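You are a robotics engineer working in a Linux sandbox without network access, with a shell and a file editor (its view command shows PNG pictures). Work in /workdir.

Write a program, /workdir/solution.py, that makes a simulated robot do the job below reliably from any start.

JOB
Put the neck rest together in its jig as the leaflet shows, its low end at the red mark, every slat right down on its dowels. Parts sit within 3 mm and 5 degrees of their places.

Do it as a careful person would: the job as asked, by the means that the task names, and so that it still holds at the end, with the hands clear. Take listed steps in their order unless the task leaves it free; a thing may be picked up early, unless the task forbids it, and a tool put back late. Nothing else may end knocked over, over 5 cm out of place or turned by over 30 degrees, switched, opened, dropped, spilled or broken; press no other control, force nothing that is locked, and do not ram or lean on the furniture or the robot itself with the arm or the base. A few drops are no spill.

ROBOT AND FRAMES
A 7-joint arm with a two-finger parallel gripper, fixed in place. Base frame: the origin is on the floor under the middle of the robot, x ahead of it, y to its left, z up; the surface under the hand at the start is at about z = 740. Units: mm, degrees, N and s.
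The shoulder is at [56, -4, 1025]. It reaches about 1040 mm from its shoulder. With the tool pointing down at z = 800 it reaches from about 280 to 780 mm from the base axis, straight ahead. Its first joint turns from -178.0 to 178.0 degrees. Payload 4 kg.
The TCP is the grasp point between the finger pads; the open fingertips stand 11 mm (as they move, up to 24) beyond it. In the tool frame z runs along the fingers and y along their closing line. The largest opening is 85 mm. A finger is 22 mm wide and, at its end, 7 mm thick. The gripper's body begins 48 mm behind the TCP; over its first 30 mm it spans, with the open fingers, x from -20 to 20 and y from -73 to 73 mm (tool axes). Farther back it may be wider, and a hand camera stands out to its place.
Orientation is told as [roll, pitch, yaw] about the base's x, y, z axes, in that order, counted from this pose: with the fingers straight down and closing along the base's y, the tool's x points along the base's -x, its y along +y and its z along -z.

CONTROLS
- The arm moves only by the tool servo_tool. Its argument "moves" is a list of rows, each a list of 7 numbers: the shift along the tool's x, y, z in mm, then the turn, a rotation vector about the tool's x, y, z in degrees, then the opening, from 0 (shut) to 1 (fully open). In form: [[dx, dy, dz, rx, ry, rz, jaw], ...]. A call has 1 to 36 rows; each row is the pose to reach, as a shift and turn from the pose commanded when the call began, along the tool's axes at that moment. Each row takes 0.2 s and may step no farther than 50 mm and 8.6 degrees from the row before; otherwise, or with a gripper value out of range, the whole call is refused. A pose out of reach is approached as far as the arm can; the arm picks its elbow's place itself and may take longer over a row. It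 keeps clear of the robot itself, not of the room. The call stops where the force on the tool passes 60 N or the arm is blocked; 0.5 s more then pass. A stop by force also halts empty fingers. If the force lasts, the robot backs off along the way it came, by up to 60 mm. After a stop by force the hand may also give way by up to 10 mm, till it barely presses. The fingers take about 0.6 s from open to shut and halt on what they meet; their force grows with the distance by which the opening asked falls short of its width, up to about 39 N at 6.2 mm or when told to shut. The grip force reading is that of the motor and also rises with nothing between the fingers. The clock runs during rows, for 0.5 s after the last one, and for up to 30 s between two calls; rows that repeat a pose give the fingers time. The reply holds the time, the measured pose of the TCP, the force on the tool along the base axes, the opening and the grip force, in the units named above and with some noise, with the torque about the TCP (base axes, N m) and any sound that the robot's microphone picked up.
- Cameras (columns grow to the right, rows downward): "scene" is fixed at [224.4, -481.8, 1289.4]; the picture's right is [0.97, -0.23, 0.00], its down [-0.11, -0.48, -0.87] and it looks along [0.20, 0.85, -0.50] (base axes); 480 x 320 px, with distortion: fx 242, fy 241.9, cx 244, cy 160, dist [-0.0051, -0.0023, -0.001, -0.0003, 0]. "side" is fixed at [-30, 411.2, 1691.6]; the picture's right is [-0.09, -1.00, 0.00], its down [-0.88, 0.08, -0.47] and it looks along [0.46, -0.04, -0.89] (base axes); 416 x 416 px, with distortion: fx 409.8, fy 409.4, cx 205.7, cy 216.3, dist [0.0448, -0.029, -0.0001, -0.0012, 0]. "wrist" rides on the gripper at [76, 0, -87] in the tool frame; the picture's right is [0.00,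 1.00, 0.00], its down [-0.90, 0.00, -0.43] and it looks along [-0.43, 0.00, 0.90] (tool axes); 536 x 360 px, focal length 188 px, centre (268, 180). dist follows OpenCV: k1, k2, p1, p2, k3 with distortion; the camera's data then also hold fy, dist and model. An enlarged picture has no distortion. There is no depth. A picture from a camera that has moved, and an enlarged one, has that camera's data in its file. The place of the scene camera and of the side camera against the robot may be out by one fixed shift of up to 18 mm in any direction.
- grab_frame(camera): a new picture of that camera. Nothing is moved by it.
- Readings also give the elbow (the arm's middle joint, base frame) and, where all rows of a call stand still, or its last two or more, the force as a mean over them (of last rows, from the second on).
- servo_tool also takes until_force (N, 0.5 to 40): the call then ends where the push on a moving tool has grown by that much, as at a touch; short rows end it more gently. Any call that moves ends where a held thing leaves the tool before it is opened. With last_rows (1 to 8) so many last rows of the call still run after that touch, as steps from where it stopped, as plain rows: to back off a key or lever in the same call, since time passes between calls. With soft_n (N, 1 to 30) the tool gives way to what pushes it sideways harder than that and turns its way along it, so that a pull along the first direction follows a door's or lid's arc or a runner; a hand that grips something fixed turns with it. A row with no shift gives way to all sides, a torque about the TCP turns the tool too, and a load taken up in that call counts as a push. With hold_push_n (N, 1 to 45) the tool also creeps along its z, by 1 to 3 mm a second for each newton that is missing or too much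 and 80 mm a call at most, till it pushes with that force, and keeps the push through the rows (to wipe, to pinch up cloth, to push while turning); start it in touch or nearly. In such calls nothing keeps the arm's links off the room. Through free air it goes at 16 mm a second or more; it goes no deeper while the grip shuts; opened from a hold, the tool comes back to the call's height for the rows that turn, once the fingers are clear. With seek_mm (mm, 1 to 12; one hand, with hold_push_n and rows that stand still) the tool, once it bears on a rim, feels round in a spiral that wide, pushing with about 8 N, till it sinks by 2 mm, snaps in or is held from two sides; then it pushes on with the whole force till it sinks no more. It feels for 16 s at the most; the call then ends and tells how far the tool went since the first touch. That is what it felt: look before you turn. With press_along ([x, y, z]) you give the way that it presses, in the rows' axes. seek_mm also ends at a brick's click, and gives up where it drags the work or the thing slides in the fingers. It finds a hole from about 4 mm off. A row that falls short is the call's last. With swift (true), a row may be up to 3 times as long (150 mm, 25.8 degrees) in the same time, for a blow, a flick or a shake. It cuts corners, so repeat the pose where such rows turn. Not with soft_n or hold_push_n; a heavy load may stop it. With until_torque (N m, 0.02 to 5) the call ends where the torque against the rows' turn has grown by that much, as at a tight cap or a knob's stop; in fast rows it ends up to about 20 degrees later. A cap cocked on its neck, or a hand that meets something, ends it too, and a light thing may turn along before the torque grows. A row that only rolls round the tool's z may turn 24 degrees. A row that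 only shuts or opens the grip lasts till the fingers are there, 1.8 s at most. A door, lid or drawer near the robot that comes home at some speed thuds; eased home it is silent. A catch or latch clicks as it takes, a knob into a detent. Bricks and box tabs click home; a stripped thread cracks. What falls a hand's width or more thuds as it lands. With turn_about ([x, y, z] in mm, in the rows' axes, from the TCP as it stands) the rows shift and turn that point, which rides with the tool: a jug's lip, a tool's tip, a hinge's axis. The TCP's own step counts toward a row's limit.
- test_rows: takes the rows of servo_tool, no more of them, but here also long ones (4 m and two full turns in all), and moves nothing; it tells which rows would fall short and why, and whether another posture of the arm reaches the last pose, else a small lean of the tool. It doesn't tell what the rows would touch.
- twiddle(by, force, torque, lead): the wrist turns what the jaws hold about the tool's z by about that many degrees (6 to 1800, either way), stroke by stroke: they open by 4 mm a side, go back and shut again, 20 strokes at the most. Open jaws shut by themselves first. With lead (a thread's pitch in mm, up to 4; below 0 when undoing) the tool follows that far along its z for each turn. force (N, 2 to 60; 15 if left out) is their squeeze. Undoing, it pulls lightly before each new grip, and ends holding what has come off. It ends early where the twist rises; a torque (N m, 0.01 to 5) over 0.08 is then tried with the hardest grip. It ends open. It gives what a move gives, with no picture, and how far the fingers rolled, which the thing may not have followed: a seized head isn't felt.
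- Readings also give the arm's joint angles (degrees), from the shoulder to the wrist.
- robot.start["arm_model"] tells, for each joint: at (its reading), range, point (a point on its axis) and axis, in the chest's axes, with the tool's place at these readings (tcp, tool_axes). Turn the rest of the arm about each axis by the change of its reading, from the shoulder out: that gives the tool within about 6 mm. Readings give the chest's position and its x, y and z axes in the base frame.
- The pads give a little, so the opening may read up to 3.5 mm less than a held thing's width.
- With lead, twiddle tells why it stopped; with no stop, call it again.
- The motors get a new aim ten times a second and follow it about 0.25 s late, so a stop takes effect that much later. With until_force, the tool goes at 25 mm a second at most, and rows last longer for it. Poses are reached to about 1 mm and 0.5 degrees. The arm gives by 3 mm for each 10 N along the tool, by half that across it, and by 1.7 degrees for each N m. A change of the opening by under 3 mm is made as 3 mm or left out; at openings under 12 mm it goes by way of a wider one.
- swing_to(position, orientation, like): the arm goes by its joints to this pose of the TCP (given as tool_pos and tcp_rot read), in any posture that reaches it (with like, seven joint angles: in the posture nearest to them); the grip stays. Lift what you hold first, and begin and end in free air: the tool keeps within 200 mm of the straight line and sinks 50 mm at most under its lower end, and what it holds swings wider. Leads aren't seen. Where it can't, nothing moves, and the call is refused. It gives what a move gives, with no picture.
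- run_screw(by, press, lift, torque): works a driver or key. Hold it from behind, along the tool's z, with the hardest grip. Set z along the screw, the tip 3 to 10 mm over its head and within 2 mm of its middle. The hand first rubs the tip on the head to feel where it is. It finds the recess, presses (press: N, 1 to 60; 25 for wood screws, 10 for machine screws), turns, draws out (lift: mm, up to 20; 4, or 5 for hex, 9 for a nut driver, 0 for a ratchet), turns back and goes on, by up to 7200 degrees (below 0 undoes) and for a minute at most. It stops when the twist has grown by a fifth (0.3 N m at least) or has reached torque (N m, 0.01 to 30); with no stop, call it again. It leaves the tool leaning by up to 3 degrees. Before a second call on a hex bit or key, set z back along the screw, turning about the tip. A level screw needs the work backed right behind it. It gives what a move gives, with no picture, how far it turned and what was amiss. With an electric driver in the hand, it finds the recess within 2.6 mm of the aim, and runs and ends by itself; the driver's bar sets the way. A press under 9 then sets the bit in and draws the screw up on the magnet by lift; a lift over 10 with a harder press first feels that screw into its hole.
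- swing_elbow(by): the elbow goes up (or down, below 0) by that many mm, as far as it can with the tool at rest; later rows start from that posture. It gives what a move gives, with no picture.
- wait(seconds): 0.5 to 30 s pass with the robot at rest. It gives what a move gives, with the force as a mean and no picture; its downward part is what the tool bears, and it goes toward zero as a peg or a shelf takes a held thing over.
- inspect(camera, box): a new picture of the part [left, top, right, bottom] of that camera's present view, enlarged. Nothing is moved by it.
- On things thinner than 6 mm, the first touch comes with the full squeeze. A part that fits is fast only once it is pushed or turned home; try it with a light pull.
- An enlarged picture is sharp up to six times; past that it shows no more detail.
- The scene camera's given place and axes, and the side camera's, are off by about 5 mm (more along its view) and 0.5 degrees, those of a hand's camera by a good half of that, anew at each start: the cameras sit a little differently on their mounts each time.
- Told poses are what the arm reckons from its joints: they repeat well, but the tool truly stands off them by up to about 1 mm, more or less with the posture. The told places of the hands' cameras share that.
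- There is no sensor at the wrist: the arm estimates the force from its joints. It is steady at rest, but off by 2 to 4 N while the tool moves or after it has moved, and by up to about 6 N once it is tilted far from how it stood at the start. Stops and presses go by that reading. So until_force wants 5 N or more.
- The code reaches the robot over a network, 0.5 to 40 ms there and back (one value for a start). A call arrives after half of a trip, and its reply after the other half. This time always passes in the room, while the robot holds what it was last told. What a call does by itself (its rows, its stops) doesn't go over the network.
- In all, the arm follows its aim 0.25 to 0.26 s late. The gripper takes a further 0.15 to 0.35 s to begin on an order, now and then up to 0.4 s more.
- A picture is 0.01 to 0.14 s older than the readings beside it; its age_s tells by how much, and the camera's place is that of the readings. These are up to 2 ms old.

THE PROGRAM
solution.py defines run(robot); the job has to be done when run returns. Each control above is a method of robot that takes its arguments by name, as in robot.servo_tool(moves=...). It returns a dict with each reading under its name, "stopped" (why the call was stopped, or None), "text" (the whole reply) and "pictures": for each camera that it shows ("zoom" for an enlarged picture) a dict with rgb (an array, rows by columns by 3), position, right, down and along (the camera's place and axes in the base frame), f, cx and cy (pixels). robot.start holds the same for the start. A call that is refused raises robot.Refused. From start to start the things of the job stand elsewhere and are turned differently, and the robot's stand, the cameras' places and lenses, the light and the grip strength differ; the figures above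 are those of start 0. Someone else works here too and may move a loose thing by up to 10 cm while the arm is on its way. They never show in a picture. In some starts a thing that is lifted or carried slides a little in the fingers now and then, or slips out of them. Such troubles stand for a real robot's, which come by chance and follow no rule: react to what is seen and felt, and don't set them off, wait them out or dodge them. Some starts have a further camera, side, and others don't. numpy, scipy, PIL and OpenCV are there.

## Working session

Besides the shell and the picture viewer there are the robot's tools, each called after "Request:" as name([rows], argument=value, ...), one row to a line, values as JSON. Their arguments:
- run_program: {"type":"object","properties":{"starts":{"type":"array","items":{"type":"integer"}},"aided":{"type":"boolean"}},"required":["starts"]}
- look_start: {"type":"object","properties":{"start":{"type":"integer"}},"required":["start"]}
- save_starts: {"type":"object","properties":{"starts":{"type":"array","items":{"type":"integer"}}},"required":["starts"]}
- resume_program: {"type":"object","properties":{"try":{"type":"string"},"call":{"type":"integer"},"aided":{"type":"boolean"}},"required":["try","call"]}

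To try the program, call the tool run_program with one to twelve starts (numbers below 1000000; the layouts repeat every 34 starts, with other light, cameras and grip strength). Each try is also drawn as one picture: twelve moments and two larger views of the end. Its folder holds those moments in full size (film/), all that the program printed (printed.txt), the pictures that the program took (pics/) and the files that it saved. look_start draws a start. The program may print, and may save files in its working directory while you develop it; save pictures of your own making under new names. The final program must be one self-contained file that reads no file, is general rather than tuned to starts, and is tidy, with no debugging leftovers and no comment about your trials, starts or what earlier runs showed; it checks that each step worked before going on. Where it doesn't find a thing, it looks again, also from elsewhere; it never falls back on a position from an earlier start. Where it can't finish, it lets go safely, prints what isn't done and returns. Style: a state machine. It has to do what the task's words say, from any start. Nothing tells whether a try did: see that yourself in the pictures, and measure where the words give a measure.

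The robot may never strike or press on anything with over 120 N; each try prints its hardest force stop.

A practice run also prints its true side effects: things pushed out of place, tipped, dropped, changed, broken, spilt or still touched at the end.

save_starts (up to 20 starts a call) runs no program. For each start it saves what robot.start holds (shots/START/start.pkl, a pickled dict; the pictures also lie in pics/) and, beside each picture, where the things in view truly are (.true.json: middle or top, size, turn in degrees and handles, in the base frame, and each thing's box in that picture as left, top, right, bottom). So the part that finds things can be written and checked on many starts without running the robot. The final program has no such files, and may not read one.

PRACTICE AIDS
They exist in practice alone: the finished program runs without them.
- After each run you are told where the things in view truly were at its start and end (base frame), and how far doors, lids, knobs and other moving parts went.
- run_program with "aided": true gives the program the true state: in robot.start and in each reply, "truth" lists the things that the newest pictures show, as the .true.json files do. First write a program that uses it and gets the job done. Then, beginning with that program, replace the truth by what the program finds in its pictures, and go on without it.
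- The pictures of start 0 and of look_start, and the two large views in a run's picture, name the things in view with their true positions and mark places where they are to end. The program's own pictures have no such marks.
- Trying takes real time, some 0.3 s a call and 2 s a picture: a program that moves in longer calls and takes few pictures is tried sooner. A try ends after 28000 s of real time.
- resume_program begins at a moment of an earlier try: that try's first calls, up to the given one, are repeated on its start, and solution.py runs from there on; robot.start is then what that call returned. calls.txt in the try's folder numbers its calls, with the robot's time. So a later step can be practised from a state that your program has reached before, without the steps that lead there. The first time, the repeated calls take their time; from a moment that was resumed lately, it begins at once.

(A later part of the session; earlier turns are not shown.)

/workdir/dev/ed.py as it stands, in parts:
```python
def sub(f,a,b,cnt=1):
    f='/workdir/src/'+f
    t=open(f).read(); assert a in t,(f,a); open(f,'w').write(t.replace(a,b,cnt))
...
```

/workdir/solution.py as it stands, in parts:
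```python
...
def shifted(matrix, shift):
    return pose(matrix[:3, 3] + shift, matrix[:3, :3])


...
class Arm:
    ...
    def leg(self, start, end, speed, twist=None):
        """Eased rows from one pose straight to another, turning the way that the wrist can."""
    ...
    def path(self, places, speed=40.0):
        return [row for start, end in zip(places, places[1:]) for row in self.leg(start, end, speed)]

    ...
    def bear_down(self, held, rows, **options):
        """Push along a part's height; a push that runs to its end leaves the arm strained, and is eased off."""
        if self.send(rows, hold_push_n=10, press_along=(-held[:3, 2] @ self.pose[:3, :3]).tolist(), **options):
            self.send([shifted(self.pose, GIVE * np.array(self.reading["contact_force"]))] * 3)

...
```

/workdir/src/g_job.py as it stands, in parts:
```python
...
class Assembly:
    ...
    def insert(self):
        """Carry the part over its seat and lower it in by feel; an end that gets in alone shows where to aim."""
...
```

```bash
cd /workdir; cat src/f_plan.py
```

```text
# ----------------------------------------------------------------------------- ways to hold a part

LEAN = 18.0        # the hand's usual lean, which gives its camera a good view of a held part
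DETOUR = 15.0      # the cost of each time that a part has to be put down and taken anew


@dataclass(eq=False)
class Grasp:
    hand: np.ndarray       # the tool's pose in the part's frame
    span: float            # of the wood between the open fingers
    width: float           # and the least that it may be between the shut ones
    taken_at: float        # the part's roll when it is taken
    left_at: float         # and when it is put down
    cost: float
    direct: bool = False   # whether the part can go straight into the jig, held like this
    opening: float = 0.0


def face_grasps(shape, taken_at, left_at, xs, depths, detours, leans=(LEAN, 10, 2, 25, 32, 40, 48)):
    """Grasps across a part, from over whatever is up at a given roll: a long face, or else an edge."""
    cos, sin = abs(roll(taken_at)[1, 1:3])
    for x, depth, yaw, lean in product(xs, depths, (0, 180), leans):
        section = np.array([shape.thickness, shape.top(x + 11 * sin)])
        span, height, axes = round(section @ (cos, sin), 1), section @ (sin, cos), hand_axes(yaw, lean)
        tip = Z * (height / 2 - depth + 11 * np.sin(np.radians(lean)))
        hand = pose((x, 0, section[1] / 2)) @ roll(-taken_at) @ pose(tip - axes[:, 2] * fingertip_depth(span), axes)
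        direct = not detours and abs(x - xs[0]) < 40
        cost = abs(lean - LEAN) / 5 + abs(x - xs[0]) / 8 + (depths[0] - depth) / 3 + DETOUR * max(detours, not direct)
        yield Grasp(hand, span, section.min() if taken_at % 90 else span, taken_at, left_at, cost, direct)


def handle_grasps(shape, handles, width, slants, clearance):
    """Grasps by a horn or dowel of a part that lies on its side; a quarter turn then stands it up."""
    for handle, side, slant, yaw in product(handles, (-1, 1), slants, (-90, 90)):
        axes = turn(-X * side * slant) @ hand_axes(yaw, 0)
        across, up = 1.8 + 11 * np.cos(np.radians(slant)), clearance + 11 * np.sin(np.radians(slant))
        tip = np.array([0, side * (across - shape.thickness / 2), up])
        hand = handle @ pose(tip - axes[:, 2] * fingertip_depth(width), axes)
        if apply(hand, hand_points(width))[:, 2].min() > 12:
            yield Grasp(hand, width, width, 90 * side, 0, DETOUR + abs(slant - slants[0]) / 5)


def list_grasps(shape):
    """All ways to take a part, the best first. One that is the wrong way up is left tilted, to tip over."""
    xs = shape.grip_x + np.array([0, -12, 12, -35, 35, -60, 60, -80, 80] + [-120, 120] * (shape is SLAT))
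    depths = {STRETCHER: (20, 16, 12), CHEEK: (37, 31, 25), SLAT: (13, 9.5, 6.5)}[shape]
    grasps = list(face_grasps(shape, 0, 0, xs, depths, 0))
    for side in (-1, 1):
        if shape is SLAT:
            grasps += face_grasps(shape, 90 * side, 50 * side, xs[:5], (14,), 1)
        else:
            grasps += face_grasps(shape, 90 * side, 90 * side, (14, -22, -59) if shape is CHEEK else xs[:7], (14, 9), 2)
            grasps += face_grasps(shape, 180, 140 * side, xs[:5], (14,), 3)
        for angle in (65, 45, 25) * (shape is not CHEEK):
            left_at = min(angle, 50) if shape is SLAT else angle
            grasps += face_grasps(shape, angle * side, left_at * side, xs[[0, 3, 4]], (22, 17, 12), 2, (LEAN, 2, 35))
    if shape is STRETCHER:
        grasps += handle_grasps(shape, [pose((x, 0, 14)) for x in (-117.75, 117.75)], 14.5, (55, 65, 45, 72), 3.5)
    if shape is CHEEK:
        grasps += handle_grasps(shape, DOWELS[4:2:-1], 2 * DOWEL_RADIUS, (68, 60), 3.0)
    return sorted(grasps, key=lambda grasp: grasp.cost)


GRASPS = {shape: list_grasps(shape) for shape in (STRETCHER, CHEEK, SLAT)}

# ----------------------------------------------------------------------------- the bench and what is on it

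STEPS = ([("stretcher", level_pose(x, 0, 0, 90)) for x in (SLOT_X, -SLOT_X)]
         + [("cheek", level_pose(0, y, 0, 0)) for y in (-NOTCH_Y, NOTCH_Y)]
         + [(colour, dowel @ level_pose(0, 0, 0, 90)) for colour, dowel in zip(SLAT_COLOURS, DOWELS)])
HALF_TURN = level_pose(0, 0, 0, 180)
PARKING = {"stretcher": [level_pose(-66, y, 0, yaw) for y in (-15, 15) for yaw in (0, 180)],
           "cheek": [level_pose(0, y, STRETCHER.height, yaw) @ pose(-27 * X) for y in (0, 40) for yaw in (0, 180)]}


class Skyline:
    """A map of how high things stand on the bench, each of them grown by a margin."""

    CELL, CELLS = 5.0, 480

    def __init__(self, things, bench):
        heights = np.full((self.CELLS, self.CELLS), bench, np.float32)
        points = np.vstack([thing.points for thing in things])
        np.maximum.at(heights, self.cells(points), points[:, 2])
        self.heights = cv2.dilate(heights, cv2.getStructuringElement(cv2.MORPH_ELLIPSE, (9, 9)))

    def cells(self, points):
        cells = np.clip(np.round(points[..., :2] / self.CELL + self.CELLS / 2), 0, self.CELLS - 1).astype(int)
        return cells[..., 0], cells[..., 1]

    def gap(self, points):
        """The least height of a set of points over what is under them."""
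        return (points[..., 2] - self.heights[self.cells(points)]).min(-1)

    def lift(self, rows, points):
        """Rows raised, in one smooth hump, till these points of the tool pass over everything."""
        heights = np.array([row[2, 3] + max(12 - self.gap(apply(row, points)), 0) for row in rows])
        apart = abs(np.subtract.outer(*[np.arange(len(rows))] * 2))
        heights = (heights - 20 * np.maximum(apart - 1, 0)).max(1)
        heights = np.minimum(np.maximum.accumulate(heights), np.maximum.accumulate(heights[::-1])[::-1])
        return [shifted(row, Z * (height - row[2, 3])) for row, height in zip(rows, heights)]


class Bench:
    """What is known of the jig and the parts, and the plans that follow from it."""

    def __init__(self, arm, jig):
        self.arm, self.jig = arm, jig
        self.level, self.facing = jig[2, 3] - PLATE[2], bearing(jig[:3, 0])
        self.loose, self.placed = [], [None] * len(STEPS)
        self.leaflet = None    # the pose of its foot, once that has been needed and found

    @property
    def step(self):
        return self.placed.index(None)

    @property
    def missing(self):
        """The kinds of the parts whose whereabouts are unknown."""
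        kinds = [kind for (kind, _), part in zip(STEPS, self.placed) if part is None]
        for part in self.loose:
            kinds.remove(part.kind)
        return kinds

    @property
    def uncovered(self):
        """The parts that carry no other."""
        layers = [[part for part in self.placed[a:b] if part] for a, b in ((4, None), (2, 4), (0, 2))]
        return self.loose + next(filter(None, layers), [])

    def things(self, but=None):
        return [Part("jig", self.jig)] + [part for part in self.loose + self.placed if part and part is not but]

    def forget(self, part):
        self.loose = [other for other in self.loose if other is not part]
        self.placed = [None if other is part else other for other in self.placed]

    def stands(self, part):
        return part.pose[2, 2] > 0.999 and abs(part.pose[2, 3] - self.level) < 1

    def at_leaflet(self, points):
        """Which points lie in the room that is left to the leaflet: all behind the jig, till it has been found."""
        foot = self.jig @ pose((180, 0, -PLATE[2])) if self.leaflet is None else self.leaflet
        x, y, z = np.moveaxis(apply(inverse(foot), points), -1, 0)
        return (x > 0.36 * z - 25) & (abs(y) < 340) & (z < 282)

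    def fit_to_rest(self, points):
        """Which points lie over the part of the bench where things may be put."""
        x, y, _ = np.moveaxis(apply(inverse(self.jig), points), -1, 0)
        return (x > -170) & (abs(y) < 620) & ~self.at_leaflet(points)

    def room(self, points, things):
        """The least distance from some points to these things; far below 0 if they meet bench or leaflet."""
        if points[:, 2].min() < self.level + 0.8 or self.at_leaflet(points).any():
            return -99.0
        return min(thing.distance(points).min() for thing in things)

    def seats(self):
        """The poses that put the next part in its place, going by the parts that carry it."""
        kind, place = STEPS[self.step]
        if kind == "cheek":
            far, near = (max((apply(part.pose, X * x) for x in (-NOTCH_Y, NOTCH_Y)),
                             key=lambda p: place[1, 3] * apply(inverse(self.jig), p)[1]) for part in self.placed[:2])
            return [level_pose(*((far + near) / 2)[:2], self.jig[2, 3], bearing(far - near))]
        seat = self.jig @ place
        if kind != "stretcher":
            right, left = (cheek.pose @ DOWELS[self.step - 4] for cheek in self.placed[2:4])
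            along = unit(left[:3, 3] - right[:3, 3])
            across = unit(np.cross(left[:3, 2] + right[:3, 2], along))
            seat = pose((left[:3, 3] + right[:3, 3]) / 2, np.column_stack([along, across, np.cross(along, across)]))
        return [seat, seat @ HALF_TURN]

    def seat_for(self, hand):
        """The seat that suits the arm best with the hand so placed on the part; None if none is in reach."""
        seats = [seat for seat in self.seats() if all(self.arm.reaches(seat @ pose(Z * z) @ hand) for z in (0, 32))]
        return min(seats, key=lambda seat: self.arm.strain(seat @ hand), default=None)

    def seated(self, part):
        """Whether a part seems to lie in the next seat."""
        return any(norm(apply(seat, part.shape.points) - part.points).max() < 5 for seat in self.seats())

    def in_the_way(self, part):
        """Whether a part lies in the next seat or just over it."""
        points = apply(self.seats()[0], SHAPES[STEPS[self.step][0]].points)
        return min(part.distance(points + Z * rise).min() for rise in (0, 15, 30)) < 2

    def plan_grasp(self, part, things, shunned=()):
        """The best way to take a part that the arm's reach and the things round it allow; or None."""
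        best, due = None, part.kind == STEPS[self.step][0]
        for grasp in GRASPS[part.shape]:
            if best and grasp.cost > best.cost:
                break
            tool, level = part.pose @ grasp.hand, (part.pose @ roll(-grasp.taken_at))[2, 2]
            if level < 0.6 or not (self.arm.reaches(tool) and self.arm.reaches(shifted(tool, 50 * Z))):
                continue
            seat = self.seat_for(grasp.hand) if grasp.direct and due else None
            cost = grasp.cost + self.arm.strain(tool) + 10 * (1 - level) + 4 * sum(h is grasp.hand for h in shunned)
            cost += DETOUR * (grasp.direct and due) if seat is None else self.arm.strain(seat @ grasp.hand)
            if best and cost > best.cost or self.room(apply(tool, hand_points(grasp.span)), things) == -99:
                continue
            for margin in (5.0, 4.0, 3.0, 2.0):
                points = apply(tool, hand_points(grasp.span + 2 * margin))
                points = np.vstack([points + way_out(tool) * rise for rise in (0, 15, 40)])
                room = min(self.room(points, things), part.distance(points).min() + 3)
                if room > margin - 0.5:
                    break
            cost += 5 - margin + 4 * max(1.5 - room, 0) + 10 * max(-room, 0)
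            if room > -2 and (best is None or cost < best.cost):
                best = replace(grasp, cost=cost, direct=seat is not None, opening=grasp.span + 2 * margin)
        return best

    def slide_out(self, part, lift):
        """The shift along its length that a part needs before it can be lifted past what overhangs it."""
        things, along = self.things(but=part), unit(part.pose[:3, 0] * (1, 1, 0))

        def room(shifts):
            return min(thing.distance(part.points + shift).min() for thing in things for shift in shifts)

        def cost(slide):
            sideways = room(np.linspace(3 * Z, slide + 3 * Z, 6))
            upward = room([slide + lift + Z * rise for rise in range(0, 90, 8)])
            return norm(slide) / 50 + max(-2 - sideways, 0) * slide.any() + max(-2 - upward, 0) * 2

        return min((along * length for length in (0, -20, 20, -40, 40, -70, 70)), key=cost)

    def plan_drag(self, part):
        """The shut hand's pose on top of a part, and a shift along the bench that gives the part more room; or None."""
        things, points = self.things(but=part), part.points

        def room(points, shifts):
            return min(thing.distance(points + np.array(shifts)[:, None]).min() for thing in things)

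        def gain(shift):
            return min(room(points, [shift + Z * rise for rise in (0, 35, 70, 105)]), 55) - norm(shift) / 20

        shifts = [turn(Z * (self.facing + way)) @ X * length for way in range(0, 360, 30) for length in (30, 60, 120)]
        shifts = [shift for shift in shifts if gain(shift) > gain(0 * X) + 5 and self.fit_to_rest(points + shift).all()
                  and room(points, np.linspace(0 * X, shift, 12)) > min(room(points, [0 * X]), 2) - 1.5]
        for shift in sorted(shifts, key=gain, reverse=True):
            hands = []
            for x, yaw, lean in product((0, -40, 40, -80, 80), range(0, 360, 30), (8, LEAN, 30)):
                column = apply(part.pose, (x, 0, part.shape.top(x) / 2)) + np.arange(60)[:, None] * Z
                tip = column[np.argmax(part.distance(column) > 0)] + Z * 11 * np.sin(np.radians(lean))
                tool = pose(tip, hand_axes(self.facing + yaw, lean)) @ pose(-Z * fingertip_depth(0))
                if self.arm.at_ease(tool) and self.arm.at_ease(shifted(tool, shift)):
                    hands.append((abs(x) / 10 + abs(lean - LEAN) / 10 + self.arm.strain(tool), tool))
            for _, tool in sorted(hands, key=lambda hand: hand[0]):
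                way = [*np.linspace(0 * X, shift, 5), 15 * Z, 40 * Z]
                if self.room(np.vstack([apply(tool, hand_points(0)) + step for step in way]), things) > 5:
                    return tool, shift
        return None

    def hemmed_in(self):
        """A slat so near the jig that the cheeks would keep the hand from it, with a grasp for now; or None."""
        cheeks = [Part(kind, self.jig @ place) for kind, place in STEPS if kind == "cheek"]
        for part in self.loose:
            if part.shape is SLAT and abs(apply(inverse(self.jig), part.middle)[1]) < 210:
                now, later = (self.plan_grasp(part, self.things(but=part) + more) for more in ([], cheeks))
                if now and (later is None or later.cost > now.cost + 4):
                    return part, now
        return None

    def spots(self, part, angle, things):
        """Poses in which a part would rest, rolled by an angle: on the jig if it is due, and on the bare bench."""
        skyline, spots = Skyline(things, self.level), []
        shifts = apply(self.jig, lattice(range(-150, 106, 15), range(-555, 556, 15), (0,))) * (1, 1, 0)
        shifts = shifts[abs(norm((shifts - self.arm.shoulder)[:, :2]) - 550) < 220]
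        for yaw in range(0, 360, 30):
            place = resting(part.shape, np.zeros(3), self.facing + yaw, angle, self.level)
            points = shifts[:, None] + apply(place, part.shape.points)
            free = self.fit_to_rest(points).all(1) & (skyline.gap(points) > -0.5)
            spots += [shifted(place, shift) for shift in shifts[free]]
        if angle == 0 and part.kind == STEPS[self.step][0]:
            spots += [self.jig @ place for place in PARKING.get(part.kind, ())
                      if self.room(apply(self.jig @ place, part.shape.points + Z), things) > 0]
        return sorted(spots, key=lambda s: norm(s[:3, 3] - part.pose[:3, 3]) + 2 * norm(s[:3, 3] - self.jig[:3, 3]))

    def free_spot(self, part, grasp):
        """Where to put a held part down: in easy reach, and best so that it is easy to take again; or None."""
        things, rated = self.things(but=part), []
        if part.kind != STEPS[self.step][0]:
            things += [Part(kind, self.jig @ place) for kind, place in STEPS]
        for spot in self.spots(part, grasp.left_at, things):
            tool = spot @ grasp.hand
            if not (self.arm.at_ease(tool) and self.arm.at_ease(shifted(tool, 60 * Z))):
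                continue
            room = self.room(apply(tool, hand_points(grasp.span + 8)), things)
            if room > 4:
                then = self.plan_grasp(Part(part.kind, spot), things)
                rated.append(((then.cost if then else 99) + 2 * self.arm.strain(tool) + max(10 - room, 0) / 2
                              + norm(spot[:3, 3] - self.jig[:3, 3]) / 100, spot))
                if len(rated) > 25 and min(r[0] for r in rated) < grasp.cost or len(rated) > 100:
                    break
        return min(rated, key=lambda r: r[0])[1] if rated else None

    def route(self, goal, points, part, speed):
        """Rows for the lowest clear way to a pose, for these points of the hand and the part in it, if any."""
        arm, start, skyline = self.arm, self.arm.pose, Skyline(self.things(but=part), self.level)

        def stop_near(place, inward):
            """A stop nearer to the robot or farther from it, with the hand leaning no more than usual."""
            if inward is None:
                return []
            upright = pose(place[:3, 3], hand_axes(bearing(place[:3, 0]), 0))
            share = LEAN / max(norm(offset(upright, place)), LEAN)
            return [shifted(blend(upright, place, share), turn(Z * arm.azimuth(place)) @ X * -inward)]

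        ways = []
        for first, last in product((None, 0, 70, -70, 150), repeat=2):
            stops = [start, *stop_near(start, first), *stop_near(goal, last), goal]
            rows = skyline.lift([start] + arm.path(stops, speed), points)
            faults = sum(2 * self.at_leaflet(apply(row, points)).any() + 3 * (arm.span(row) > WRIST_REACH[1])
                         + (not arm.at_ease(row)) for row in rows)
            ways.append((faults + len(rows) / 5, rows))
            if len(ways) == 1 and not faults:
                break
        rows = min(ways, key=lambda way: way[0])[1]
        if len(ways) > 1: debug("route", ways[0][0] - len(ways[0][1]) / 5, min(w[0] for w in ways) - len(rows) / 5, len(ways[0][1]), len(rows))
        return arm.leg(start, rows[0], speed) + rows + arm.leg(rows[-1], goal, speed)
```

```bash
cd /workdir; sed -n 1,280p src/g_job.py
```

```text
# ----------------------------------------------------------------------------- the job

BENCH_LEVEL = 740.0                   # roughly, till the jig has been touched
CALIBRATION_VIEWS = ((0, 35, 270), (-85, 20, 300), (-70, -5, 290), (0, -10, 290), (70, -5, 290), (85, 20, 300),
                     (0, 10, 230))    # yaw, lean and distance
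SURVEY = [[(40, 430), (40, 270)], [(40, -270), (40, -430)], [(140, 500), (140, 350)], [(140, -350), (140, -500)],
          [(-40, 560), (-40, 200)], [(-40, -200), (-40, -560)], [(0, -90), (0, 90)]]   # pairs of spots by the jig
# Heights over a seat: to hover, to begin feeling, to go down to, and under which both ends count as in.
INSERTION = {STRETCHER: (30, 17, -2, 4), CHEEK: (46, 34, -2, 4), SLAT: (30, 21, 7.5, 11.5)}
SAG = {STRETCHER: 12, CHEEK: 42, SLAT: 6}   # how far a part can slide down between the fingers, less the usual gap
SEEN = 0.15                           # the least agreement of a picture with a part's pose
MAX_SETBACKS = 16                     # troubles and detours in one step


class Assembly:
    """The state machine: each state is a method that returns the next one."""

    def __init__(self, robot):
        self.arm, self.bench = Arm(robot), None
        self.part = self.grasp = self.seat = None    # what is being handled, how, and where it is to go
        self.grip = None                             # the part's pose in the tool's frame, while it is held
        self.tried, self.presses, self.setbacks = [], 0, 0
        self.failed = None                           # the state that met the last trouble

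    # -- the hand and what it holds

    @property
    def held(self):
        return self.arm.pose @ self.grip

    @property
    def holding(self):
        return self.grip is not None and self.arm.opening > self.grasp.width - 5

    @property
    def others(self):
        return self.bench.things(but=self.part)

    def travel(self, goal, spare=0):
        """Go to a pose; a held part is carried so high that it would fall clear of the fingers if it slipped."""
        arm, points, part, speed = self.arm, hand_points(round(self.arm.opening)), None, 40.0
        if self.grip is not None:
            held, sag = apply(self.held, self.part.shape.points), SAG[self.part.shape] + spare
            points = np.vstack([points, apply(inverse(arm.pose), np.vstack([held, held - sag * Z]))])
            part, speed = self.part, 20.0 if self.part.shape is CHEEK else 25.0
        arm.raise_elbow(beyond=35)
        for _ in range(3):
            try:
                return arm.follow(self.bench.route(goal, points, part, speed))
            except FellShort:
                debug("fell short", arm.reading["text"].replace("\n", " | "))
                if part is None:
                    self.straighten()
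                arm.raise_elbow()
        raise FellShort("the arm cannot get there")

    def straighten(self):
        self.arm.straighten(apply(self.bench.jig, (-40, 0, 310)))

    def view_from(self, target, yaw, lean, distance, points):
        if self.arm.contorted:
            self.straighten()
        self.travel(self.arm.viewpoint(target, yaw, lean, distance))
        return self.arm.look(points)

    def clear_of_part(self, tool):
        """The first pose on the way out from a grasp at which the fingers could shut over the part."""
        for rise in range(20, 90, 3):
            place = shifted(tool, way_out(tool) * rise)
            if self.part.distance(apply(place, hand_points(0))).min() > 10:
                break
        return place

    def check_grip(self):
        """See whether the part has slid in the fingers; False if the picture doesn't show how it lies there."""
        if not self.holding:
            raise Trouble("the part is no longer in the fingers")
        shape, view = self.part.shape, self.arm.look(apply(self.held, self.part.shape.points))
        before, anyhow = view.tool @ self.grip, (6, 0.3, 3, 0.3, 4, 0.4)
        sunk, quality = refit(shape, before, [view], (0, 0, 3, 0, 0, 0), [-Z * z for z in (0, 4, 8, 12)])
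        free, better = refit(shape, sunk, [view], anyhow, [X * x for x in (0, -8, 8)])
        if better < 1.5 * SEEN:
            free, better = refit(shape, before, [view], anyhow, lattice(range(-24, 25, 8), (0,), range(-15, 1, 5)))
        place, seen = free if better > quality + 0.1 else sunk, max(quality, better) > SEEN
        debug("in hand", offset(before, sunk)[:3], quality, offset(before, free), better, self.arm.opening)
        if seen and norm(apply(place, shape.points) - apply(before, shape.points)).max() > 1.5:
            self.grip = inverse(view.tool) @ place
        debug_held(self)
        return seen

    def check_ends(self):
        """See how the part has tipped in the fingers; returns how far its ends are off its seat, the lower first."""
        if not self.holding:
            raise Trouble("the part is no longer in the fingers")
        shape, view = self.part.shape, self.arm.look(apply(self.held, self.part.shape.points))
        pads, before = pose(Z * (fingertip_depth(self.arm.opening) - 7)), view.tool @ self.grip

        def tipped(angle):
            return pads @ pose(rotation=turn(self.grip[:3, 1] * angle)) @ inverse(pads) @ self.grip

        fits = {angle: refit(shape, view.tool @ tipped(angle), [view], (0.3, 0.3, 0.3, 0.3, 1, 0.4))
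                for angle in range(-6, 7, 2)}
        place, quality = fits[max(fits, key=lambda angle: fits[angle][1] - abs(angle) / 100)]
        if quality > SEEN:
            self.grip = tipped(offset(before, place)[4])
        ends = lattice((-NOTCH_Y, NOTCH_Y), (0,), (0,))
        low, high = sorted(apply(inverse(self.seat) @ self.held, ends) - ends, key=lambda end: end[2])
        debug("ends", low, high, offset(before, place)[4], quality)
        if low[2] < -8:
            raise Trouble("something is in the way of the part")
        return low, high + Z * min(low[2], 0)

    def level_out(self):
        """Raise the held part's lower end, which frees it if it is wedged on a dowel or in a notch."""
        pitch = np.clip(np.degrees(np.arcsin(self.held[2, 0])), -6, 6)
        if abs(pitch) > 1:
            place = shifted(self.held @ pose(rotation=turn(Y * pitch)), Z * 120 * np.radians(abs(pitch)))
            self.arm.move(place @ inverse(self.grip), speed=4)

    def lower(self):
        """Lower the held part straight down till it rests; a touch well above the bench has to come twice."""
        def gap():
            return apply(self.held, self.part.shape.points)[:, 2].min() - self.bench.level

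        force, touched_at = 7, np.inf
        for _ in range(8):
            touched = self.arm.feel(shifted(self.arm.pose, -Z * np.clip(gap() + 2, 1, 80)), force)
            if gap() < 4 or touched and gap() > touched_at - 3:
                break
            if touched:
                force, touched_at = 10, gap()

    def let_go(self, slack):
        self.grip = None
        self.arm.set_jaw(self.arm.opening + slack)
        self.arm.move(self.clear_of_part(self.arm.pose), speed=15)

    # -- finding things

    def rediscover(self, views, kind, near, guess=None, unseen=()):
        """Look in these views for a part that may lie any way round a spot, or else close to a guessed pose.

        It may also lie on parts that are unseen just because it covers them.
        """
        bench, known = self.bench, self.bench.things()
        found = find_parts(views, [kind], bench.level, known) + [find_astray(views, kind, near, bench, known)]
        if guess is not None:
            found.append(confirm(views, kind, guess, bench, known))
        found = [part for part in found if part and possible(part, bench, known) > 0.7]
        if unseen:
            found += filter(None, [find_astray(views, kind, near, bench, known + unseen)])
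        debug("rediscover", kind, [(p.middle, round(roll_of(p.pose)), round(evidence(p, views, known), 2)) for p in found])
        if found:
            bench.loose.append(max(found, key=lambda part: evidence(part, views, known) + 0.05 * bench.stands(part)))

    def still_there(self, part, views, least):
        """False if the views show that a part has left its pose; a loose part's pose is brought up to date."""
        others = self.bench.things(but=part)
        face = apply(part.pose, face_points(part.shape))
        clear = [view for view in views if in_sight(view, face, others).mean() > 0.7]
        if len(clear) < 2:
            return True
        place = self.in_place(part, views, others, least)
        if place is None:
            return sum(self.in_place(part, [view], others, 1.6 * least) is not None for view in clear) >= 2
        if self.bench.stands(part):
            part.pose = place
        return True

    def review(self, views, parts):
        """See which of these parts have moved, and seek them; the one that was handled last is sought anyway."""
        bench = self.bench
        gone = [part for part in parts if part is self.part or not self.still_there(part, views, SEEN)]
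        steps = [bench.placed.index(part) if part in bench.placed else None for part in gone]
        for part in gone:
            bench.forget(part)
        for part in gone:
            unseen = [other for other in gone if part is self.part and other is not part]
            self.rediscover(views, part.kind, part.middle, part.pose, unseen)
        for part, step in zip(gone, steps):
            if part is self.part or part.kind not in bench.missing or overlap(part, bench.things()) > 0.2:
                continue
            if self.still_there(part, views, 0.6 * SEEN):
                debug("restored", part.kind, step)
                if step is None:
                    bench.loose.append(part)
                else:
                    bench.placed[step] = part

    def in_place(self, part, views, others, least=SEEN):
        """The exact pose of a part that should not have moved; None if the views don't show it there."""
        place, quality = refit(part.shape, part.pose, views, (3, 3, 0, 0, 0, 2), others=others)
        debug("in place", part.kind, offset(part.pose, place), quality)
        return place if quality > least and norm(apply(place, part.shape.points) - part.points).max() < 5 else None

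    # -- states

    def locate_jig(self):
        """Find the jig, calibrate the hand's camera on it, and touch it for its height."""
        arm, level = self.arm, BENCH_LEVEL + PLATE[2]
        arm.unwind()
        views = [View(picture, opening=MAX_OPENING if name == "wrist" else None)
                 for name, picture in arm.robot.start["pictures"].items()]
        sightings = sorted(filter(None, (find_jig(view, level) for view in views)), key=lambda found: -found[1])
        spots = [(place[:3, 3], bearing(place[:3, 0]), 330) for place, _ in sightings]
        spots += [(turn(Z * yaw) @ (600, 0, level), yaw, 450) for yaw in (0, -35, 35, -70, 70)]
        for spot, yaw, distance in spots:
            arm.move(arm.viewpoint(spot, yaw, 15, distance))
            views = [arm.look()]
            sighting = find_jig(views[0], level)
            if sighting:
                break
        else:
            raise Trouble("the jig is nowhere in sight")
        jig = fit(JIG, sighting[0], views, (20, 20, 0, 0, 0, 8), (20, 14, 10, 6, 4))
        for yaw, lean, distance in CALIBRATION_VIEWS:
            arm.move(arm.viewpoint(jig[:3, 3], bearing(jig[:3, 0]) + yaw, lean, distance))
            views.append(arm.look(apply(jig, JIG.points)))
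        jig, arm.mount = calibrate(views, jig, 50)
        debug("jig0", jig[:3, 3], bearing(jig[:3, 0]), offset(np.eye(4), arm.mount), agreement(JIG, jig, views), arm.reading["joint angles"])
        if min(agreement(JIG, jig, views)) < 0.3:
            raise Trouble("the pictures of the jig do not agree")
        arm.jaw = 0
        arm.move(jig @ pose(45 * Z, hand_axes(0, LEAN)))
        arm.probe(jig, 8)
        jig = shifted(jig, Z * arm.tip_height(jig))
        arm.move(shifted(arm.pose, 30 * Z), speed=20)
        jig, arm.mount = calibrate(views, jig, 0.1)
        self.bench, arm.jaw = Bench(arm, jig), 40
        debug("jig", jig[:3, 3], self.bench.facing, offset(np.eye(4), arm.mount), agreement(JIG, jig, views))
        return self.survey

    def survey(self):
        """Look along the bench till every part is accounted for."""
        bench = self.bench
        for spots in SURVEY:
            if not bench.missing:
                break
            views = [self.view_from(apply(bench.jig, (x, y, 0)), bench.facing, 15, 500,
                                    apply(bench.jig, lattice((x - 220, x + 230), (y - 240, y + 240), (0, 60))))
                     for x, y in spots]
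            bench.loose += [part for part in find_parts(views, bench.missing, bench.level, bench.things())
                            if not bench.at_leaflet(part.middle - 20 * bench.jig[:3, 0])]
            for kind in set(bench.missing) if self.setbacks else ():
                self.rediscover(views, kind, apply(bench.jig, (*np.mean(spots, 0), 0)))
        debug("survey", [(p.kind, apply(inverse(bench.jig), p.pose[:3, 3]).round().tolist()) for p in bench.loose], bench.missing)
        if self.part and self.part not in bench.things() and self.part.kind in bench.missing and self.setbacks < 3:
            raise Trouble("the part that went astray has not been found yet")
        return self.choose

    def choose(self):
        """Pick the part for the next step, and the way to take it; one that does not stand well comes first."""
        arm, bench = self.arm, self.bench
        self.part = None
        if arm.contorted:
            self.straighten()
        if None not in bench.placed:
            return self.check_all
        kind = STEPS[bench.step][0]
        parts = [part for part in bench.loose if bench.in_the_way(part)]
        parts = parts or [part for part in bench.loose if part.kind == kind]
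        for part in parts:
            if part.kind == kind and bench.seated(part) and self.presses < 2:
                self.part, self.grasp = part, GRASPS[part.shape][0]
                return self.revisit
        plans = [(part, bench.plan_grasp(part, bench.things(but=part), self.tried)) for part in parts]
        plans = [(part, grasp) for part, grasp in plans if grasp]
        if not plans and bench.leaflet is None and self.failed != self.locate_leaflet:
            return self.locate_leaflet
        if not parts:
            raise Trouble(f"no {kind} part is to be seen")
        if not plans:
            self.part = parts[self.setbacks % len(parts)]
            return self.drag
        self.part, self.grasp = min(plans, key=lambda plan: plan[1].cost + 99 * bench.stands(plan[0])
                                    + min(norm(plan[0].middle - bench.jig[:3, 3]), 260) / 8)
        if kind == "cheek" and bench.stands(self.part) and self.setbacks < 4:
            self.part, self.grasp = bench.hemmed_in() or (self.part, self.grasp)
        self.tried.append(self.grasp.hand)
        debug("== step", bench.step, kind, self.part.pose[:3, 3], "roll", roll_of(self.part.pose), "hand", self.grasp.hand[:3, 3], self.grasp.hand[:3, 2], self.grasp.opening, self.grasp.cost, self.grasp.direct, self.grasp.taken_at, self.grasp.left_at)
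```

```bash
cd /workdir; sed -n 280,520p src/g_job.py
```

```text
        debug("== step", bench.step, kind, self.part.pose[:3, 3], "roll", roll_of(self.part.pose), "hand", self.grasp.hand[:3, 3], self.grasp.hand[:3, 2], self.grasp.opening, self.grasp.cost, self.grasp.direct, self.grasp.taken_at, self.grasp.left_at)
        return self.approach

    def locate_leaflet(self):
        """See how much room the leaflet really leaves behind the jig, for a part that has got there."""
        bench = self.bench
        ground = shifted(bench.jig, -PLATE[2] * Z)
        views = [self.view_from(apply(ground, (170, y, 0)), bench.facing, 15, 500,
                                apply(ground, lattice((0, 360), (y - 220, y + 220), (0,)))) for y in (0, 90)]
        bench.leaflet = find_leaflet(views[0], ground)
        if bench.leaflet is None:
            raise Trouble("the leaflet is not to be seen")
        for kind in set(bench.missing):
            self.rediscover(views, kind, apply(ground, 200 * X))
        return self.choose

    def drag(self):
        """Pull a part that the fingers cannot get round out into the open, with their tips pressed on its top."""
        arm, part = self.arm, self.part
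        plan = self.bench.plan_drag(part) if part.points[:, 2].min() < self.bench.level + 4 else None
        if plan is None:
            raise Trouble(f"a {part.kind} part cannot be taken")
        (tool, shift), arm.jaw = plan, 0
        top = pose(apply(tool, Z * fingertip_depth(0)))
        debug("drag", part.middle, tool[:3, 3], tool[:3, 2], shift)
        self.travel(shifted(tool, 30 * Z))
        arm.probe(top, 7)
        arm.bear_down(top, arm.leg(arm.pose, shifted(arm.pose, shift), 6.0))
        debug("dragged", offset(tool, arm.pose), arm.reading["contact_force"], arm.reading["stopped"])
        arm.back_off(40 * Z)
        part.pose, self.setbacks = shifted(part.pose, shift), self.setbacks + 1
        return self.search

    def approach(self):
        """Come over the part in two stages, with a fresh look at it after each."""
        arm, bench, part, hand = self.arm, self.bench, self.part, self.grasp.hand
        arm.jaw = self.grasp.opening
        backs = [part.pose @ hand @ pose(-Z * back) for back in range(130, 0, -10)]
        goal = next(filter(arm.reaches, backs), backs[-1])
        for slides in ((0, -8, 8, -16, 16), (0,)):
            self.travel(goal)
            views = [arm.look(part.points)]
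            place, quality = refit(part.shape, part.pose, views, ON_A_LEVEL, [X * x for x in slides], self.others)
            debug("approach", offset(part.pose, place), quality, arm.reading["joint angles"])
            if quality < SEEN and (bench.stands(part) and self.grasp.direct
                                   or agreement(part.shape, place, views, self.others)[0] < 0.4):
                raise Trouble("the part is no longer where it was seen")
            part.pose = place
            goal = self.clear_of_part(place @ hand)
        arm.settle(goal)
        return self.take

    def take(self):
        arm, part, grasp = self.arm, self.part, self.grasp
        tool = part.pose @ grasp.hand
        if arm.feel(tool, 9, 4.0):
            raise Trouble("a finger came down on something")
        debug("down", offset(tool, arm.pose), arm.opening)
        arm.set_jaw(0)
        debug("shut", arm.opening, arm.reading["grasp_force"], offset(tool, arm.pose))
        if not grasp.width - 5 < arm.opening < grasp.span + 3:
            raise Trouble("the fingers did not shut on the part")
        view = arm.look(part.points)
        place, quality = refit(part.shape, part.pose, [view], (3, 3, 0, 0, 0, 2), others=self.others)
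        debug("taken", offset(part.pose, place), quality)
        if grasp.direct and quality < 0.7 * SEEN:
            raise Trouble("the part does not lie in the fingers as planned")
        self.grip, self.presses = inverse(view.tool) @ (place if quality > SEEN else part.pose), 0
        debug_held(self)
        if self.bench.in_the_way(part):
            self.level_out()
        lift = way_out(arm.pose) * 16
        slide = self.bench.slide_out(part, lift)
        debug("slide", slide)
        if slide.any():
            arm.move(shifted(arm.pose, slide + 2 * Z), speed=8)
        arm.move(shifted(arm.pose, lift), speed=12)
        self.seat = self.bench.seat_for(grasp.hand) if grasp.direct else None
        return self.carry_aside if self.seat is None else self.insert

    def insert(self):
        """Carry the part over its seat and lower it in by feel; an end that gets in alone shows where to aim."""
        arm, aim = self.arm, self.seat
        hover, entry, end, inside = INSERTION[self.part.shape]

        def over_seat(height):
            return aim @ pose(Z * height) @ inverse(self.grip)

        self.travel(over_seat(hover))
        if not self.check_grip() and self.setbacks < 2:
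            raise Trouble("the part is not seen where the fingers should hold it")
        for _ in range(4):
            arm.settle(over_seat(entry))
            arm.feel(over_seat(end), 10)
            debug("insert", arm.reading["stopped"] is not None, offset(self.seat, self.held), arm.reading["contact_force"], arm.reading["joint angles"])
            (low, high), before = self.check_ends(), np.inf
            while inside < high[2] < before - 5:
                arm.seek(self.held)
                debug("jiggled", offset(self.seat, self.held), arm.reading["contact_force"], arm.reading["stopped"])
                before, (low, high) = high[2], self.check_ends()
            if high[2] < inside and max(norm(low[:2]), norm(high[:2])) < 10:
                self.part.pose = self.seat
                self.let_go(4 if self.part.shape is SLAT else 8)
                return self.press
            aim = self.seat @ pose(np.clip(low, -2.5, 2.5) * (1, 1, 0) * (high[2] > low[2] + 5))
            self.level_out()
            rise = hover - offset(self.seat, self.held)[2]
            arm.move(shifted(arm.pose, self.seat[:3, 2] * rise), over_seat(hover), speed=12)
            self.check_ends()
        raise Trouble("the part does not go into its place")

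    def revisit(self):
        """Go back to a part that lies in its seat already."""
        self.part.pose = self.seat = self.bench.seat_for(self.grasp.hand)
        if self.seat is None:
            raise Trouble("the seat is out of reach")
        self.travel(self.clear_of_part(self.seat @ self.grasp.hand))
        return self.press

    def press(self):
        """Push a stretcher or slat home with the shut fingers, which also tells whether it is right down."""
        arm, shape = self.arm, self.part.shape
        self.presses += 1
        if shape is not CHEEK:
            top = self.seat @ pose(Z * shape.height)
            arm.set_jaw(0)
            arm.probe(top, 15)
            debug("pressed", arm.tip_height(top))
            if arm.tip_height(top) > 2:
                arm.jiggle(top)
                debug("pressed again", arm.tip_height(top))
            height = arm.tip_height(top)
            arm.move(shifted(arm.pose, top[:3, 2] * 16), speed=12)
            if abs(height) > 2.5:
                raise Trouble("the part is not right down in its place")
        return self.verify

    def verify(self):
        """See that the part sits in its place, and note just where, for the parts that go on it."""
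        arm, bench, part = self.arm, self.bench, self.part
        arm.jaw = 40
        view = self.view_from(part.middle, bearing(arm.pose[:3, 0]), 15, 300, part.points)
        place = self.in_place(part, [view], self.others)
        if place is None:
            raise Trouble("the part is not seen in its place")
        part.pose = blend(part.pose, place, 0.4)    # a joint's play is less than a picture's error
        bench.loose.remove(part)
        bench.placed[bench.step] = part
        self.tried, self.presses, self.setbacks = [], 0, 0
        return self.choose

    def carry_aside(self):
        """Take the held part to a free spot, from where it can be taken again in a better way."""
        self.part.pose = self.held
        spot = self.bench.free_spot(self.part, self.grasp)
        if spot is None:
            raise Trouble("there is no free spot for the part")
        debug("put down at", apply(inverse(self.bench.jig), spot[:3, 3]), bearing(spot[:3, 0]) - self.bench.facing, roll_of(spot))
        self.travel(shifted(spot @ inverse(self.grip), 25 * Z), spare=20)
        self.check_grip()
        self.tried = []
        return self.put_down

    def put_down(self):
        self.lower()
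        debug("set", self.arm.reading["joint angles"])
        debug_held(self)
        self.part.pose, self.setbacks = self.held, self.setbacks + 1
        self.let_go(6)
        self.arm.back_off(self.arm.pose[:3, 2] * -30)
        return self.search

    def search(self):
        """Look from three sides round the part that was handled last, and note what has changed there."""
        bench = self.bench
        spot = (self.part.middle if self.part else bench.jig[:3, 3]) * (1, 1, 0) + Z * (bench.level + 20)
        self.arm.jaw = 40
        aside = 12 * (self.setbacks % 3 - 1)
        views = []
        for yaw, lean in ((-55, 28), (0, 12), (55, 28), (-25, 20), (25, 20)):
            if len(views) < 3:
                with suppress(FellShort):
                    views.append(self.view_from(spot, self.arm.azimuth(pose(spot)) + aside + yaw, lean, 400,
                                                spot + lattice((-190, 190), (-190, 190), (0, 60))))
        if len(views) < 2:
            raise Trouble("too few viewpoints are in reach")
        self.review(views, sorted(bench.uncovered, key=lambda part: (part is not self.part, norm(part.middle - spot))))
        return self.survey

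    def check_all(self):
        """With the hand well clear, see that every slat is still in its place."""
        bench = self.bench
        self.part, points = None, np.vstack([part.points for part in bench.placed])
        views = [self.view_from(points.mean(0), bench.facing + yaw, 20, 360, points) for yaw in (-50, 50)]
        self.review(views, bench.uncovered)
        if None in bench.placed:
            raise Trouble("a slat has left its place")
        return None

    def recover(self):
        """Get the hand free after a trouble, then look anew."""
        arm = self.arm
        if self.bench is None:
            return self.locate_jig
        if self.holding:
            return self.put_down if self.failed == self.carry_aside else self.carry_aside
        if self.grip is not None:
            self.part.pose, self.grip = self.held, None
        if arm.jaw < arm.opening:
            arm.set_jaw(arm.opening + 8)
        arm.back_off(way_out(arm.pose) * 40)
        return self.search

    def give_up(self):
        """Lower a held part till it rests, let go, rise, and tell what is left to do."""
        arm, placed = self.arm, self.bench.placed if self.bench else [None] * len(STEPS)
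        print("Not done:", ", ".join(f"part {k + 1} ({STEPS[k][0]})" for k, part in enumerate(placed) if not part))
        if self.holding:
            self.lower()
            arm.set_jaw(arm.opening + 10)
        arm.move(shifted(arm.pose, Z * np.clip(BENCH_LEVEL + 250 - arm.pose[2, 3], 0, 150)), speed=20)
        return None

    def run(self):
        state = self.locate_jig
        while state:
            last_try = self.setbacks > MAX_SETBACKS
            try:
                state = self.give_up() if last_try else state()
            except (Trouble, self.arm.robot.Refused, ValueError) as trouble:
                print(f"In state '{state.__name__}': {trouble}")
                debug("TROUBLE", state.__name__, trouble, _tb.format_exc() * isinstance(trouble, ValueError), self.arm.reading["text"].replace("\n", " | "))
                self.failed, self.setbacks = state, self.setbacks + 1
                state = None if last_try else self.recover


def run(robot):
    Assembly(robot).run()
```

```bash
cd /workdir; ls runs | tail -8; ls runs/039*; cut -c1-260 runs/039*/debug.txt | head -60; tail -40 runs/039*/calls.txt | cut -c1-200
```

```text
038_start26
038_start3
038_start30
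038_start33
038_start7
038_start9
039_start7
040_start24
astray_24_pale.pkl
astray_45_pale.pkl
calls.txt
debug.txt
film
film.png
pics
printed.txt
rec.pkl
solution.py
[3] jig [474.1    0.89 751.7 ] 0.15 [ 1.42  2.03  0.2  -0.06  0.15  0.07]
[9] in place pale [-0.42 -0.88  0.36 -0.   -0.02 -0.05] 0.48
[9] in place pale [-0.25 -1.26  0.36 -0.   -0.   -0.01] 0.43
[9] in place pale [-0.01  1.1   0.44  0.    0.05 -0.13] 0.41
[9] in place dark [-0.1   1.26  0.22 -0.    0.02 -0.09] 0.44
[9] in place dark [ 0.55  1.13  0.24  0.    0.02 -0.08] 0.3
[9] in place pale [ 0.15  1.19  0.08 -0.    0.01 -0.13] 0.42
[9] route 10.0 6.0 20 29
[13] survey [('pale', [59.0, 164.0, -12.0])] []
[13] drag [533.07 164.65 747.2 ] [533.05 172.16 781.71] [ 0.   -0.31 -0.95] [-60.27 103.77   0.  ]
[17] dragged [-98.07  59.3  -17.55  -0.15  -0.2    0.14] [0.9, -1.3, 0.7] None
[24]    flat 0.46 0.46 1.27
[24]    confirm 0.67 0.68 1.0
[24] astray pale [514.71 181.93 739.7 ] -177.93 -0.0 0.46 [0.45 0.45 0.45 0.45 0.44 0.44]
[24]    flat 0.0 0.0 7.19
[24]    confirm 0.02 0.13 0.0
[24] rediscover pale [(array([514.7 , 181.93, 747.2 ]), 0, 0.46), (array([514.71, 181.93, 747.2 ]), 0, 0.46)]
[24] survey [('pale', [41.0, 181.0, -12.0])] []
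[24] == step 10 pale [514.7  181.93 739.7 ] roll -0.0 hand [75.92  0.   27.05] [ 0.17 -0.   -0.98] 33.0 33.79 False 0 0
[26] approach [-0.11 -0.17  0.   -0.   -0.    0.08] 0.75 [29.3, 33.1, 11.9, 91.8, -4.9, 46.2, -14.5]
[28] approach [ 0.23 -0.03 -0.   -0.    0.   -0.02] 0.74 [26.7, 44.4, 9.8, 92.6, -6.9, 34.0, -12.7]
[29] down [ 0.3  -0.33  0.11  0.11 -0.   -0.07] 32.8
[30] shut 28.8 28.3 [ 0.34 -0.53 -0.09  0.11 -0.   -0.07]
[31] taken [ 0.34  0.45 -0.   -0.    0.    0.24] 0.72
[31] HELD pale [515.28 181.87 747.61] 2.39 0.0
[31]    truth pale drilled slat in part [ 0.69 -0.9   0.39] in tool [ 0.75  0.9  -0.26] -178.0 0
[31] slide [ 0.  0. -0.]
[32] put down at [ 15. 255. -12.] 30.0 0.0
[34] in hand [-0.    0.   -0.71] 0.64 [-0.02  0.01 -0.9  -0.   -0.06  0.  ] 0.64 28.8
[34] HELD pale [487.39 255.45 771.98] 30.07 0.0
[34]    truth pale drilled slat in part [ 0.3  -0.7   0.02] in tool [0.3  0.7  0.03] -150.0 0
[35] set [31.2, 47.8, 0.9, 90.7, -1.1, 31.3, 0.2]
[35] HELD pale [488.29 255.55 747.18] 30.07 0.0
[35]    truth pale drilled slat in part [ 0.34 -0.84  0.82] in tool [ 0.48  0.83 -0.75] -150.0 0
[41] elbow [90.3, 27.0, 35.3, 86.4, 12.9, 73.3, -97.7] [83.8, 25.7, 24.9, 86.0, 17.6, 74.6, -102.2]
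[45] in place pale [-0.04 -0.27  0.11 -0.   -0.01 -0.02] 0.42
[45] in place pale [ 0.21  0.14 -0.04  0.   -0.02 -0.06] 0.43
[45]    flat 0.38 0.41 1.75
[45]    confirm 0.63 0.65 1.0
[45] astray pale [487.43 255.99 739.7 ] 30.01 -0.0 0.41 [0.4  0.4  0.4  0.39 0.39 0.39]
[45]    flat 0.38 0.41 1.67
[45]    confirm 0.63 0.65 1.0
[45] rediscover pale [(array([487.43, 255.99, 747.2 ]), 0, 0.41), (array([487.43, 255.99, 747.2 ]), 0, 0.41), (array([487.43, 255.99, 747.2 ]), 0, 0.41)]
[45] survey [('pale', [14.0, 255.0, -12.0])] []
[45] == step 10 pale [487.43 255.99 739.7 ] roll -0.0 hand [-4.08  0.   27.05] [ 0.17 -0.   -0.98] 39.0 3.34 True 0 0
[47] approach [-0.45 -0.09 -0.    0.    0.   -0.03] 0.4 [42.0, 25.7, 15.3, 105.8, -10.1, 39.9, 8.6]
[49] approach [ 0.9   0.22  0.    0.   -0.    0.04] 0.69 [37.4, 38.3, 9.8, 107.2, -14.8, 25.5, 12.3]
[51] down [ 0.34 -0.1  -0.39 -0.07  0.2  -0.18] 40.0
[52] shut 28.8 29.1 [ 0.05  0.51 -0.75 -0.05 -0.3   0.31]
[53] taken [-0.59 -0.03 -0.    0.    0.   -0.35] 0.78
[53] HELD pale [487.58 255.51 747.37] 29.69 0.46
[53]    truth pale drilled slat in part [ 0.11 -0.65  0.63] in tool [ 0.22  0.65 -0.6 ] -151.0 0
[53] slide [ 0.  0. -0.]
[57] in hand [ 0.02 -0.01 -0.27] 0.68 [-0.08 -0.05  0.44  0.01  0.4   0.02] 0.69 28.8
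[57] HELD pale [589.31   1.18 880.59] -89.43 0.59
[57]    truth pale drilled slat in part [1.19 0.68 0.4 ] in tool [ 1.24 -0.68 -0.2 ] 90.0 0
[59] insert False [-0.16  0.01  7.22  0.04  0.07 -0.29] [-1.6, -0.4, 0.4] [33.9, 47.0, 51.5, 84.4, -28.7, 63.6, -70.2]
[60] ends [-0.18 -0.49  6.96] [-0.18  0.52  7.48] 0.08 0.79
[64] pressed 0.37
[66] elbow [34.5, 45.6, 53.1, 83.0, -28.0, 66.4, -69.9] [21.1, 39.0, 26.4, 82.3, -7.6, 61.7, -85.9]
528 1335.1 s inspect
529 1338.1 s servo_tool
530 1340.0 s servo_tool
531 1341.5 s servo_tool
532 1342.7 s servo_tool
533 1347.4 s servo_tool
534 1347.5 s inspect
535 1348.7 s swing_elbow
536 1353.4 s servo_tool
537 1353.4 s inspect
538 1357.8 s servo_tool
539 1357.8 s inspect
540 1381.5 s servo_tool
541 1381.5 s inspect
542 1384.2 s servo_tool
543 1384.2 s inspect
544 1385.4 s servo_tool
545 1387.6 s servo_tool
546 1389.3 s servo_tool
547 1389.3 s inspect
548 1390.8 s servo_tool
549 1395.3 s servo_tool
550 1397.7 s servo_tool
551 1397.7 s inspect
552 1398.9 s servo_tool
553 1400.8 s servo_tool
554 1400.8 s inspect
555 1402.6 s servo_tool
556 1404.0 s servo_tool
557 1405.7 s servo_tool
558 1408.3 s servo_tool
559 1409.7 s servo_tool
560 1411.4 s swing_elbow
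561 1414.3 s servo_tool
562 1414.3 s inspect
563 1418.1 s servo_tool
564 1418.1 s inspect
565 1423.7 s servo_tool
566 1425.8 s servo_tool
567 1425.8 s inspect
```

```bash
cd /workdir; cat mk.sh; cat dev/mkresume.py; cat dev/drop_main.py; cat dev/cfg.py; ls dev
```

```text
#!/bin/bash
cd /workdir
python3 - "$@" <<'P'
import glob,sys
t='\n\n\n'.join(open(f).read().strip('\n') for f in sorted(glob.glob('src/[a-z]_*.py')))+'\n'
open('dev/core.py','w').write(t+open('dev/debug.py').read())
open('solution.py','w').write(t+open('dev/debug.py').read()+''.join(open(f).read() for f in sys.argv[1:])+open('dev/footer.py').read())
P
from load import *
d,step=sys.argv[1],int(sys.argv[2]); extra=sys.argv[3] if len(sys.argv)>3 else ''
f=sorted(glob.glob(f'/workdir/runs/{d}/astray*.pkl'),key=lambda f:int(f.split('_')[-2]))[-1]
vs,kind,near,level,known,res,b,T=case(f)
import load as L
log=list(L._logs.values())[0]; jig,m=calib('/workdir/runs/'+d)
while b.step<step: b.placed[b.step]=Part(STEPS[b.step][0],b.seats()[0])
open('/workdir/dev/resume_main.py','w').write(f'''

_init = Arm.__init__
def _arm_init(self, robot):
    robot.start = dict(robot.wait(seconds=0.5), arm_model={{"point": {np.array(log[0][2]["arm_model"]["point"]).tolist()}}})
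    robot.start["pictures"] = robot.grab_frame(camera="wrist")["pictures"]
    _init(self, robot)
Arm.__init__ = _arm_init
def _locate(self):
    self.arm.mount = np.array({m.tolist()})
    self.bench = Bench(self.arm, np.array({jig.tolist()}))
    self.bench.placed = [p and Part(p[0], np.array(p[1])) for p in {[p and (p.kind,p.pose.tolist()) for p in b.placed]}]
    debug("jig", self.bench.jig[:3, 3], self.bench.facing, offset(np.eye(4), self.arm.mount))
    self.setbacks = 1
    return self.search
Assembly.locate_jig = _locate
{extra}
''')


# ---- forced drops (development only)
_travel = Assembly.travel
_state = {}
def _dropping_travel(self, goal, **kw):
    if 'rng' not in _state:
        _state['rng'] = rng = np.random.default_rng(int(self.arm.robot.start['pictures']['wrist']['rgb'].sum()) + SEED)
        _state['steps'] = PICK(rng)
        debug('DROP STEPS', _state['steps'])
    if self.grip is not None and self.seat is not None and self.bench.step in _state['steps']:
        _state['steps'].remove(self.bench.step)
        arm, rng = self.arm, _state['rng']
        points = np.vstack([hand_points(round(arm.opening)), apply(self.grip, self.part.shape.points)])
        rows = self.bench.route(goal, points, self.part, 20.0 if self.part.shape is CHEEK else 25.0)
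        k = min(int(rng.integers(4, len(rows) + 1)), 35)
        start = arm.pose
        rows = rows[:k]
        if TOPPLE(self):
            arm.follow(rows)
            held = self.held
            side = rng.choice([-1, 1])
            arm.move(shifted(held @ roll(35 * side) @ inverse(self.grip), 6 * Z))
        else:
            arm.reading = arm.robot.servo_tool(moves=[[*offset(start, p).tolist(), 0.0 if i < k - 3 else (arm.opening + 8) / 85] for i, p in enumerate(rows)])
        arm.set_jaw(self.grasp.width + 8)
        debug('FORCED DROP', k, len(rows), arm.opening, self.held[:3, 3])
        self.part.pose, self.grip = self.held, None
        raise Trouble('forced drop')
    return _travel(self, goal, **kw)
Assembly.travel = _dropping_travel

SEED = 5
def PICK(rng): return {int(rng.integers(0, 2)), int(rng.integers(2, 4)), *map(int, rng.choice(range(4, 11), 3, replace=False))}
def TOPPLE(job): return False
c5.npy
cal0.py
cal1.py
cal2.py
cal3.py
calls.py
cfg.py
cheekfit.py
col.py
col2.py
core.py
d.sh
debug.py
det.py
det2.py
det3.py
drop_main.py
ed.py
footer.py
hit.py
leaf.py
leaf_main.py
lib0.py
load.py
mc.py
miss_main.py
mkpitch.py
mkresume.py
mksurvey.py
mont.py
notch_main.py
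orth.py
pitch.pkl
plan_all.py
plan_one.py
pp.py
q.py
reg.py
regstill.py
regsurvey.py
resume_main.py
show.py
sol_v1.py
stat.py
stat2.py
survey_main.py
t1.py
t10.py
t11.py
t12.py
t2.py
t3.py
t36.py
t37.py
t38.py
t39.py
t4.py
t40.py
t5.py
t6.py
t7.py
t8.py
t9.py
track.py
truth.py
unstick_main.py
```

```bash
cd /workdir; cp -r src src_bak_040; cat dev/ed.py; python3 - <<'P'
import sys; sys.path.insert(0,'dev')
from ed import *
sub('g_job.py','arm.bear_down(top, arm.leg(arm.pose, shifted(arm.pose, shift), 6.0))','arm.bear_down(top, [arm.pose] * 8 + arm.leg(arm.pose, shifted(arm.pose, shift), 6.0))')
P
cd dev && python3 mkresume.py 037_start7 10 && cd .. && ./mk.sh dev/resume_main.py && grep -n "bear_down(top" solution.py
```

```text
def sub(f,a,b,cnt=1):
    f='/workdir/src/'+f
    t=open(f).read(); assert a in t,(f,a); open(f,'w').write(t.replace(a,b,cnt))
def between(f,a,b,new):
    f='/workdir/src/'+f
    t=open(f).read(); i=t.index(a); j=t.index(b,i); open(f,'w').write(t[:i]+new+t[j:])
1652:        arm.bear_down(top, [arm.pose] * 8 + arm.leg(arm.pose, shifted(arm.pose, shift), 6.0))
```

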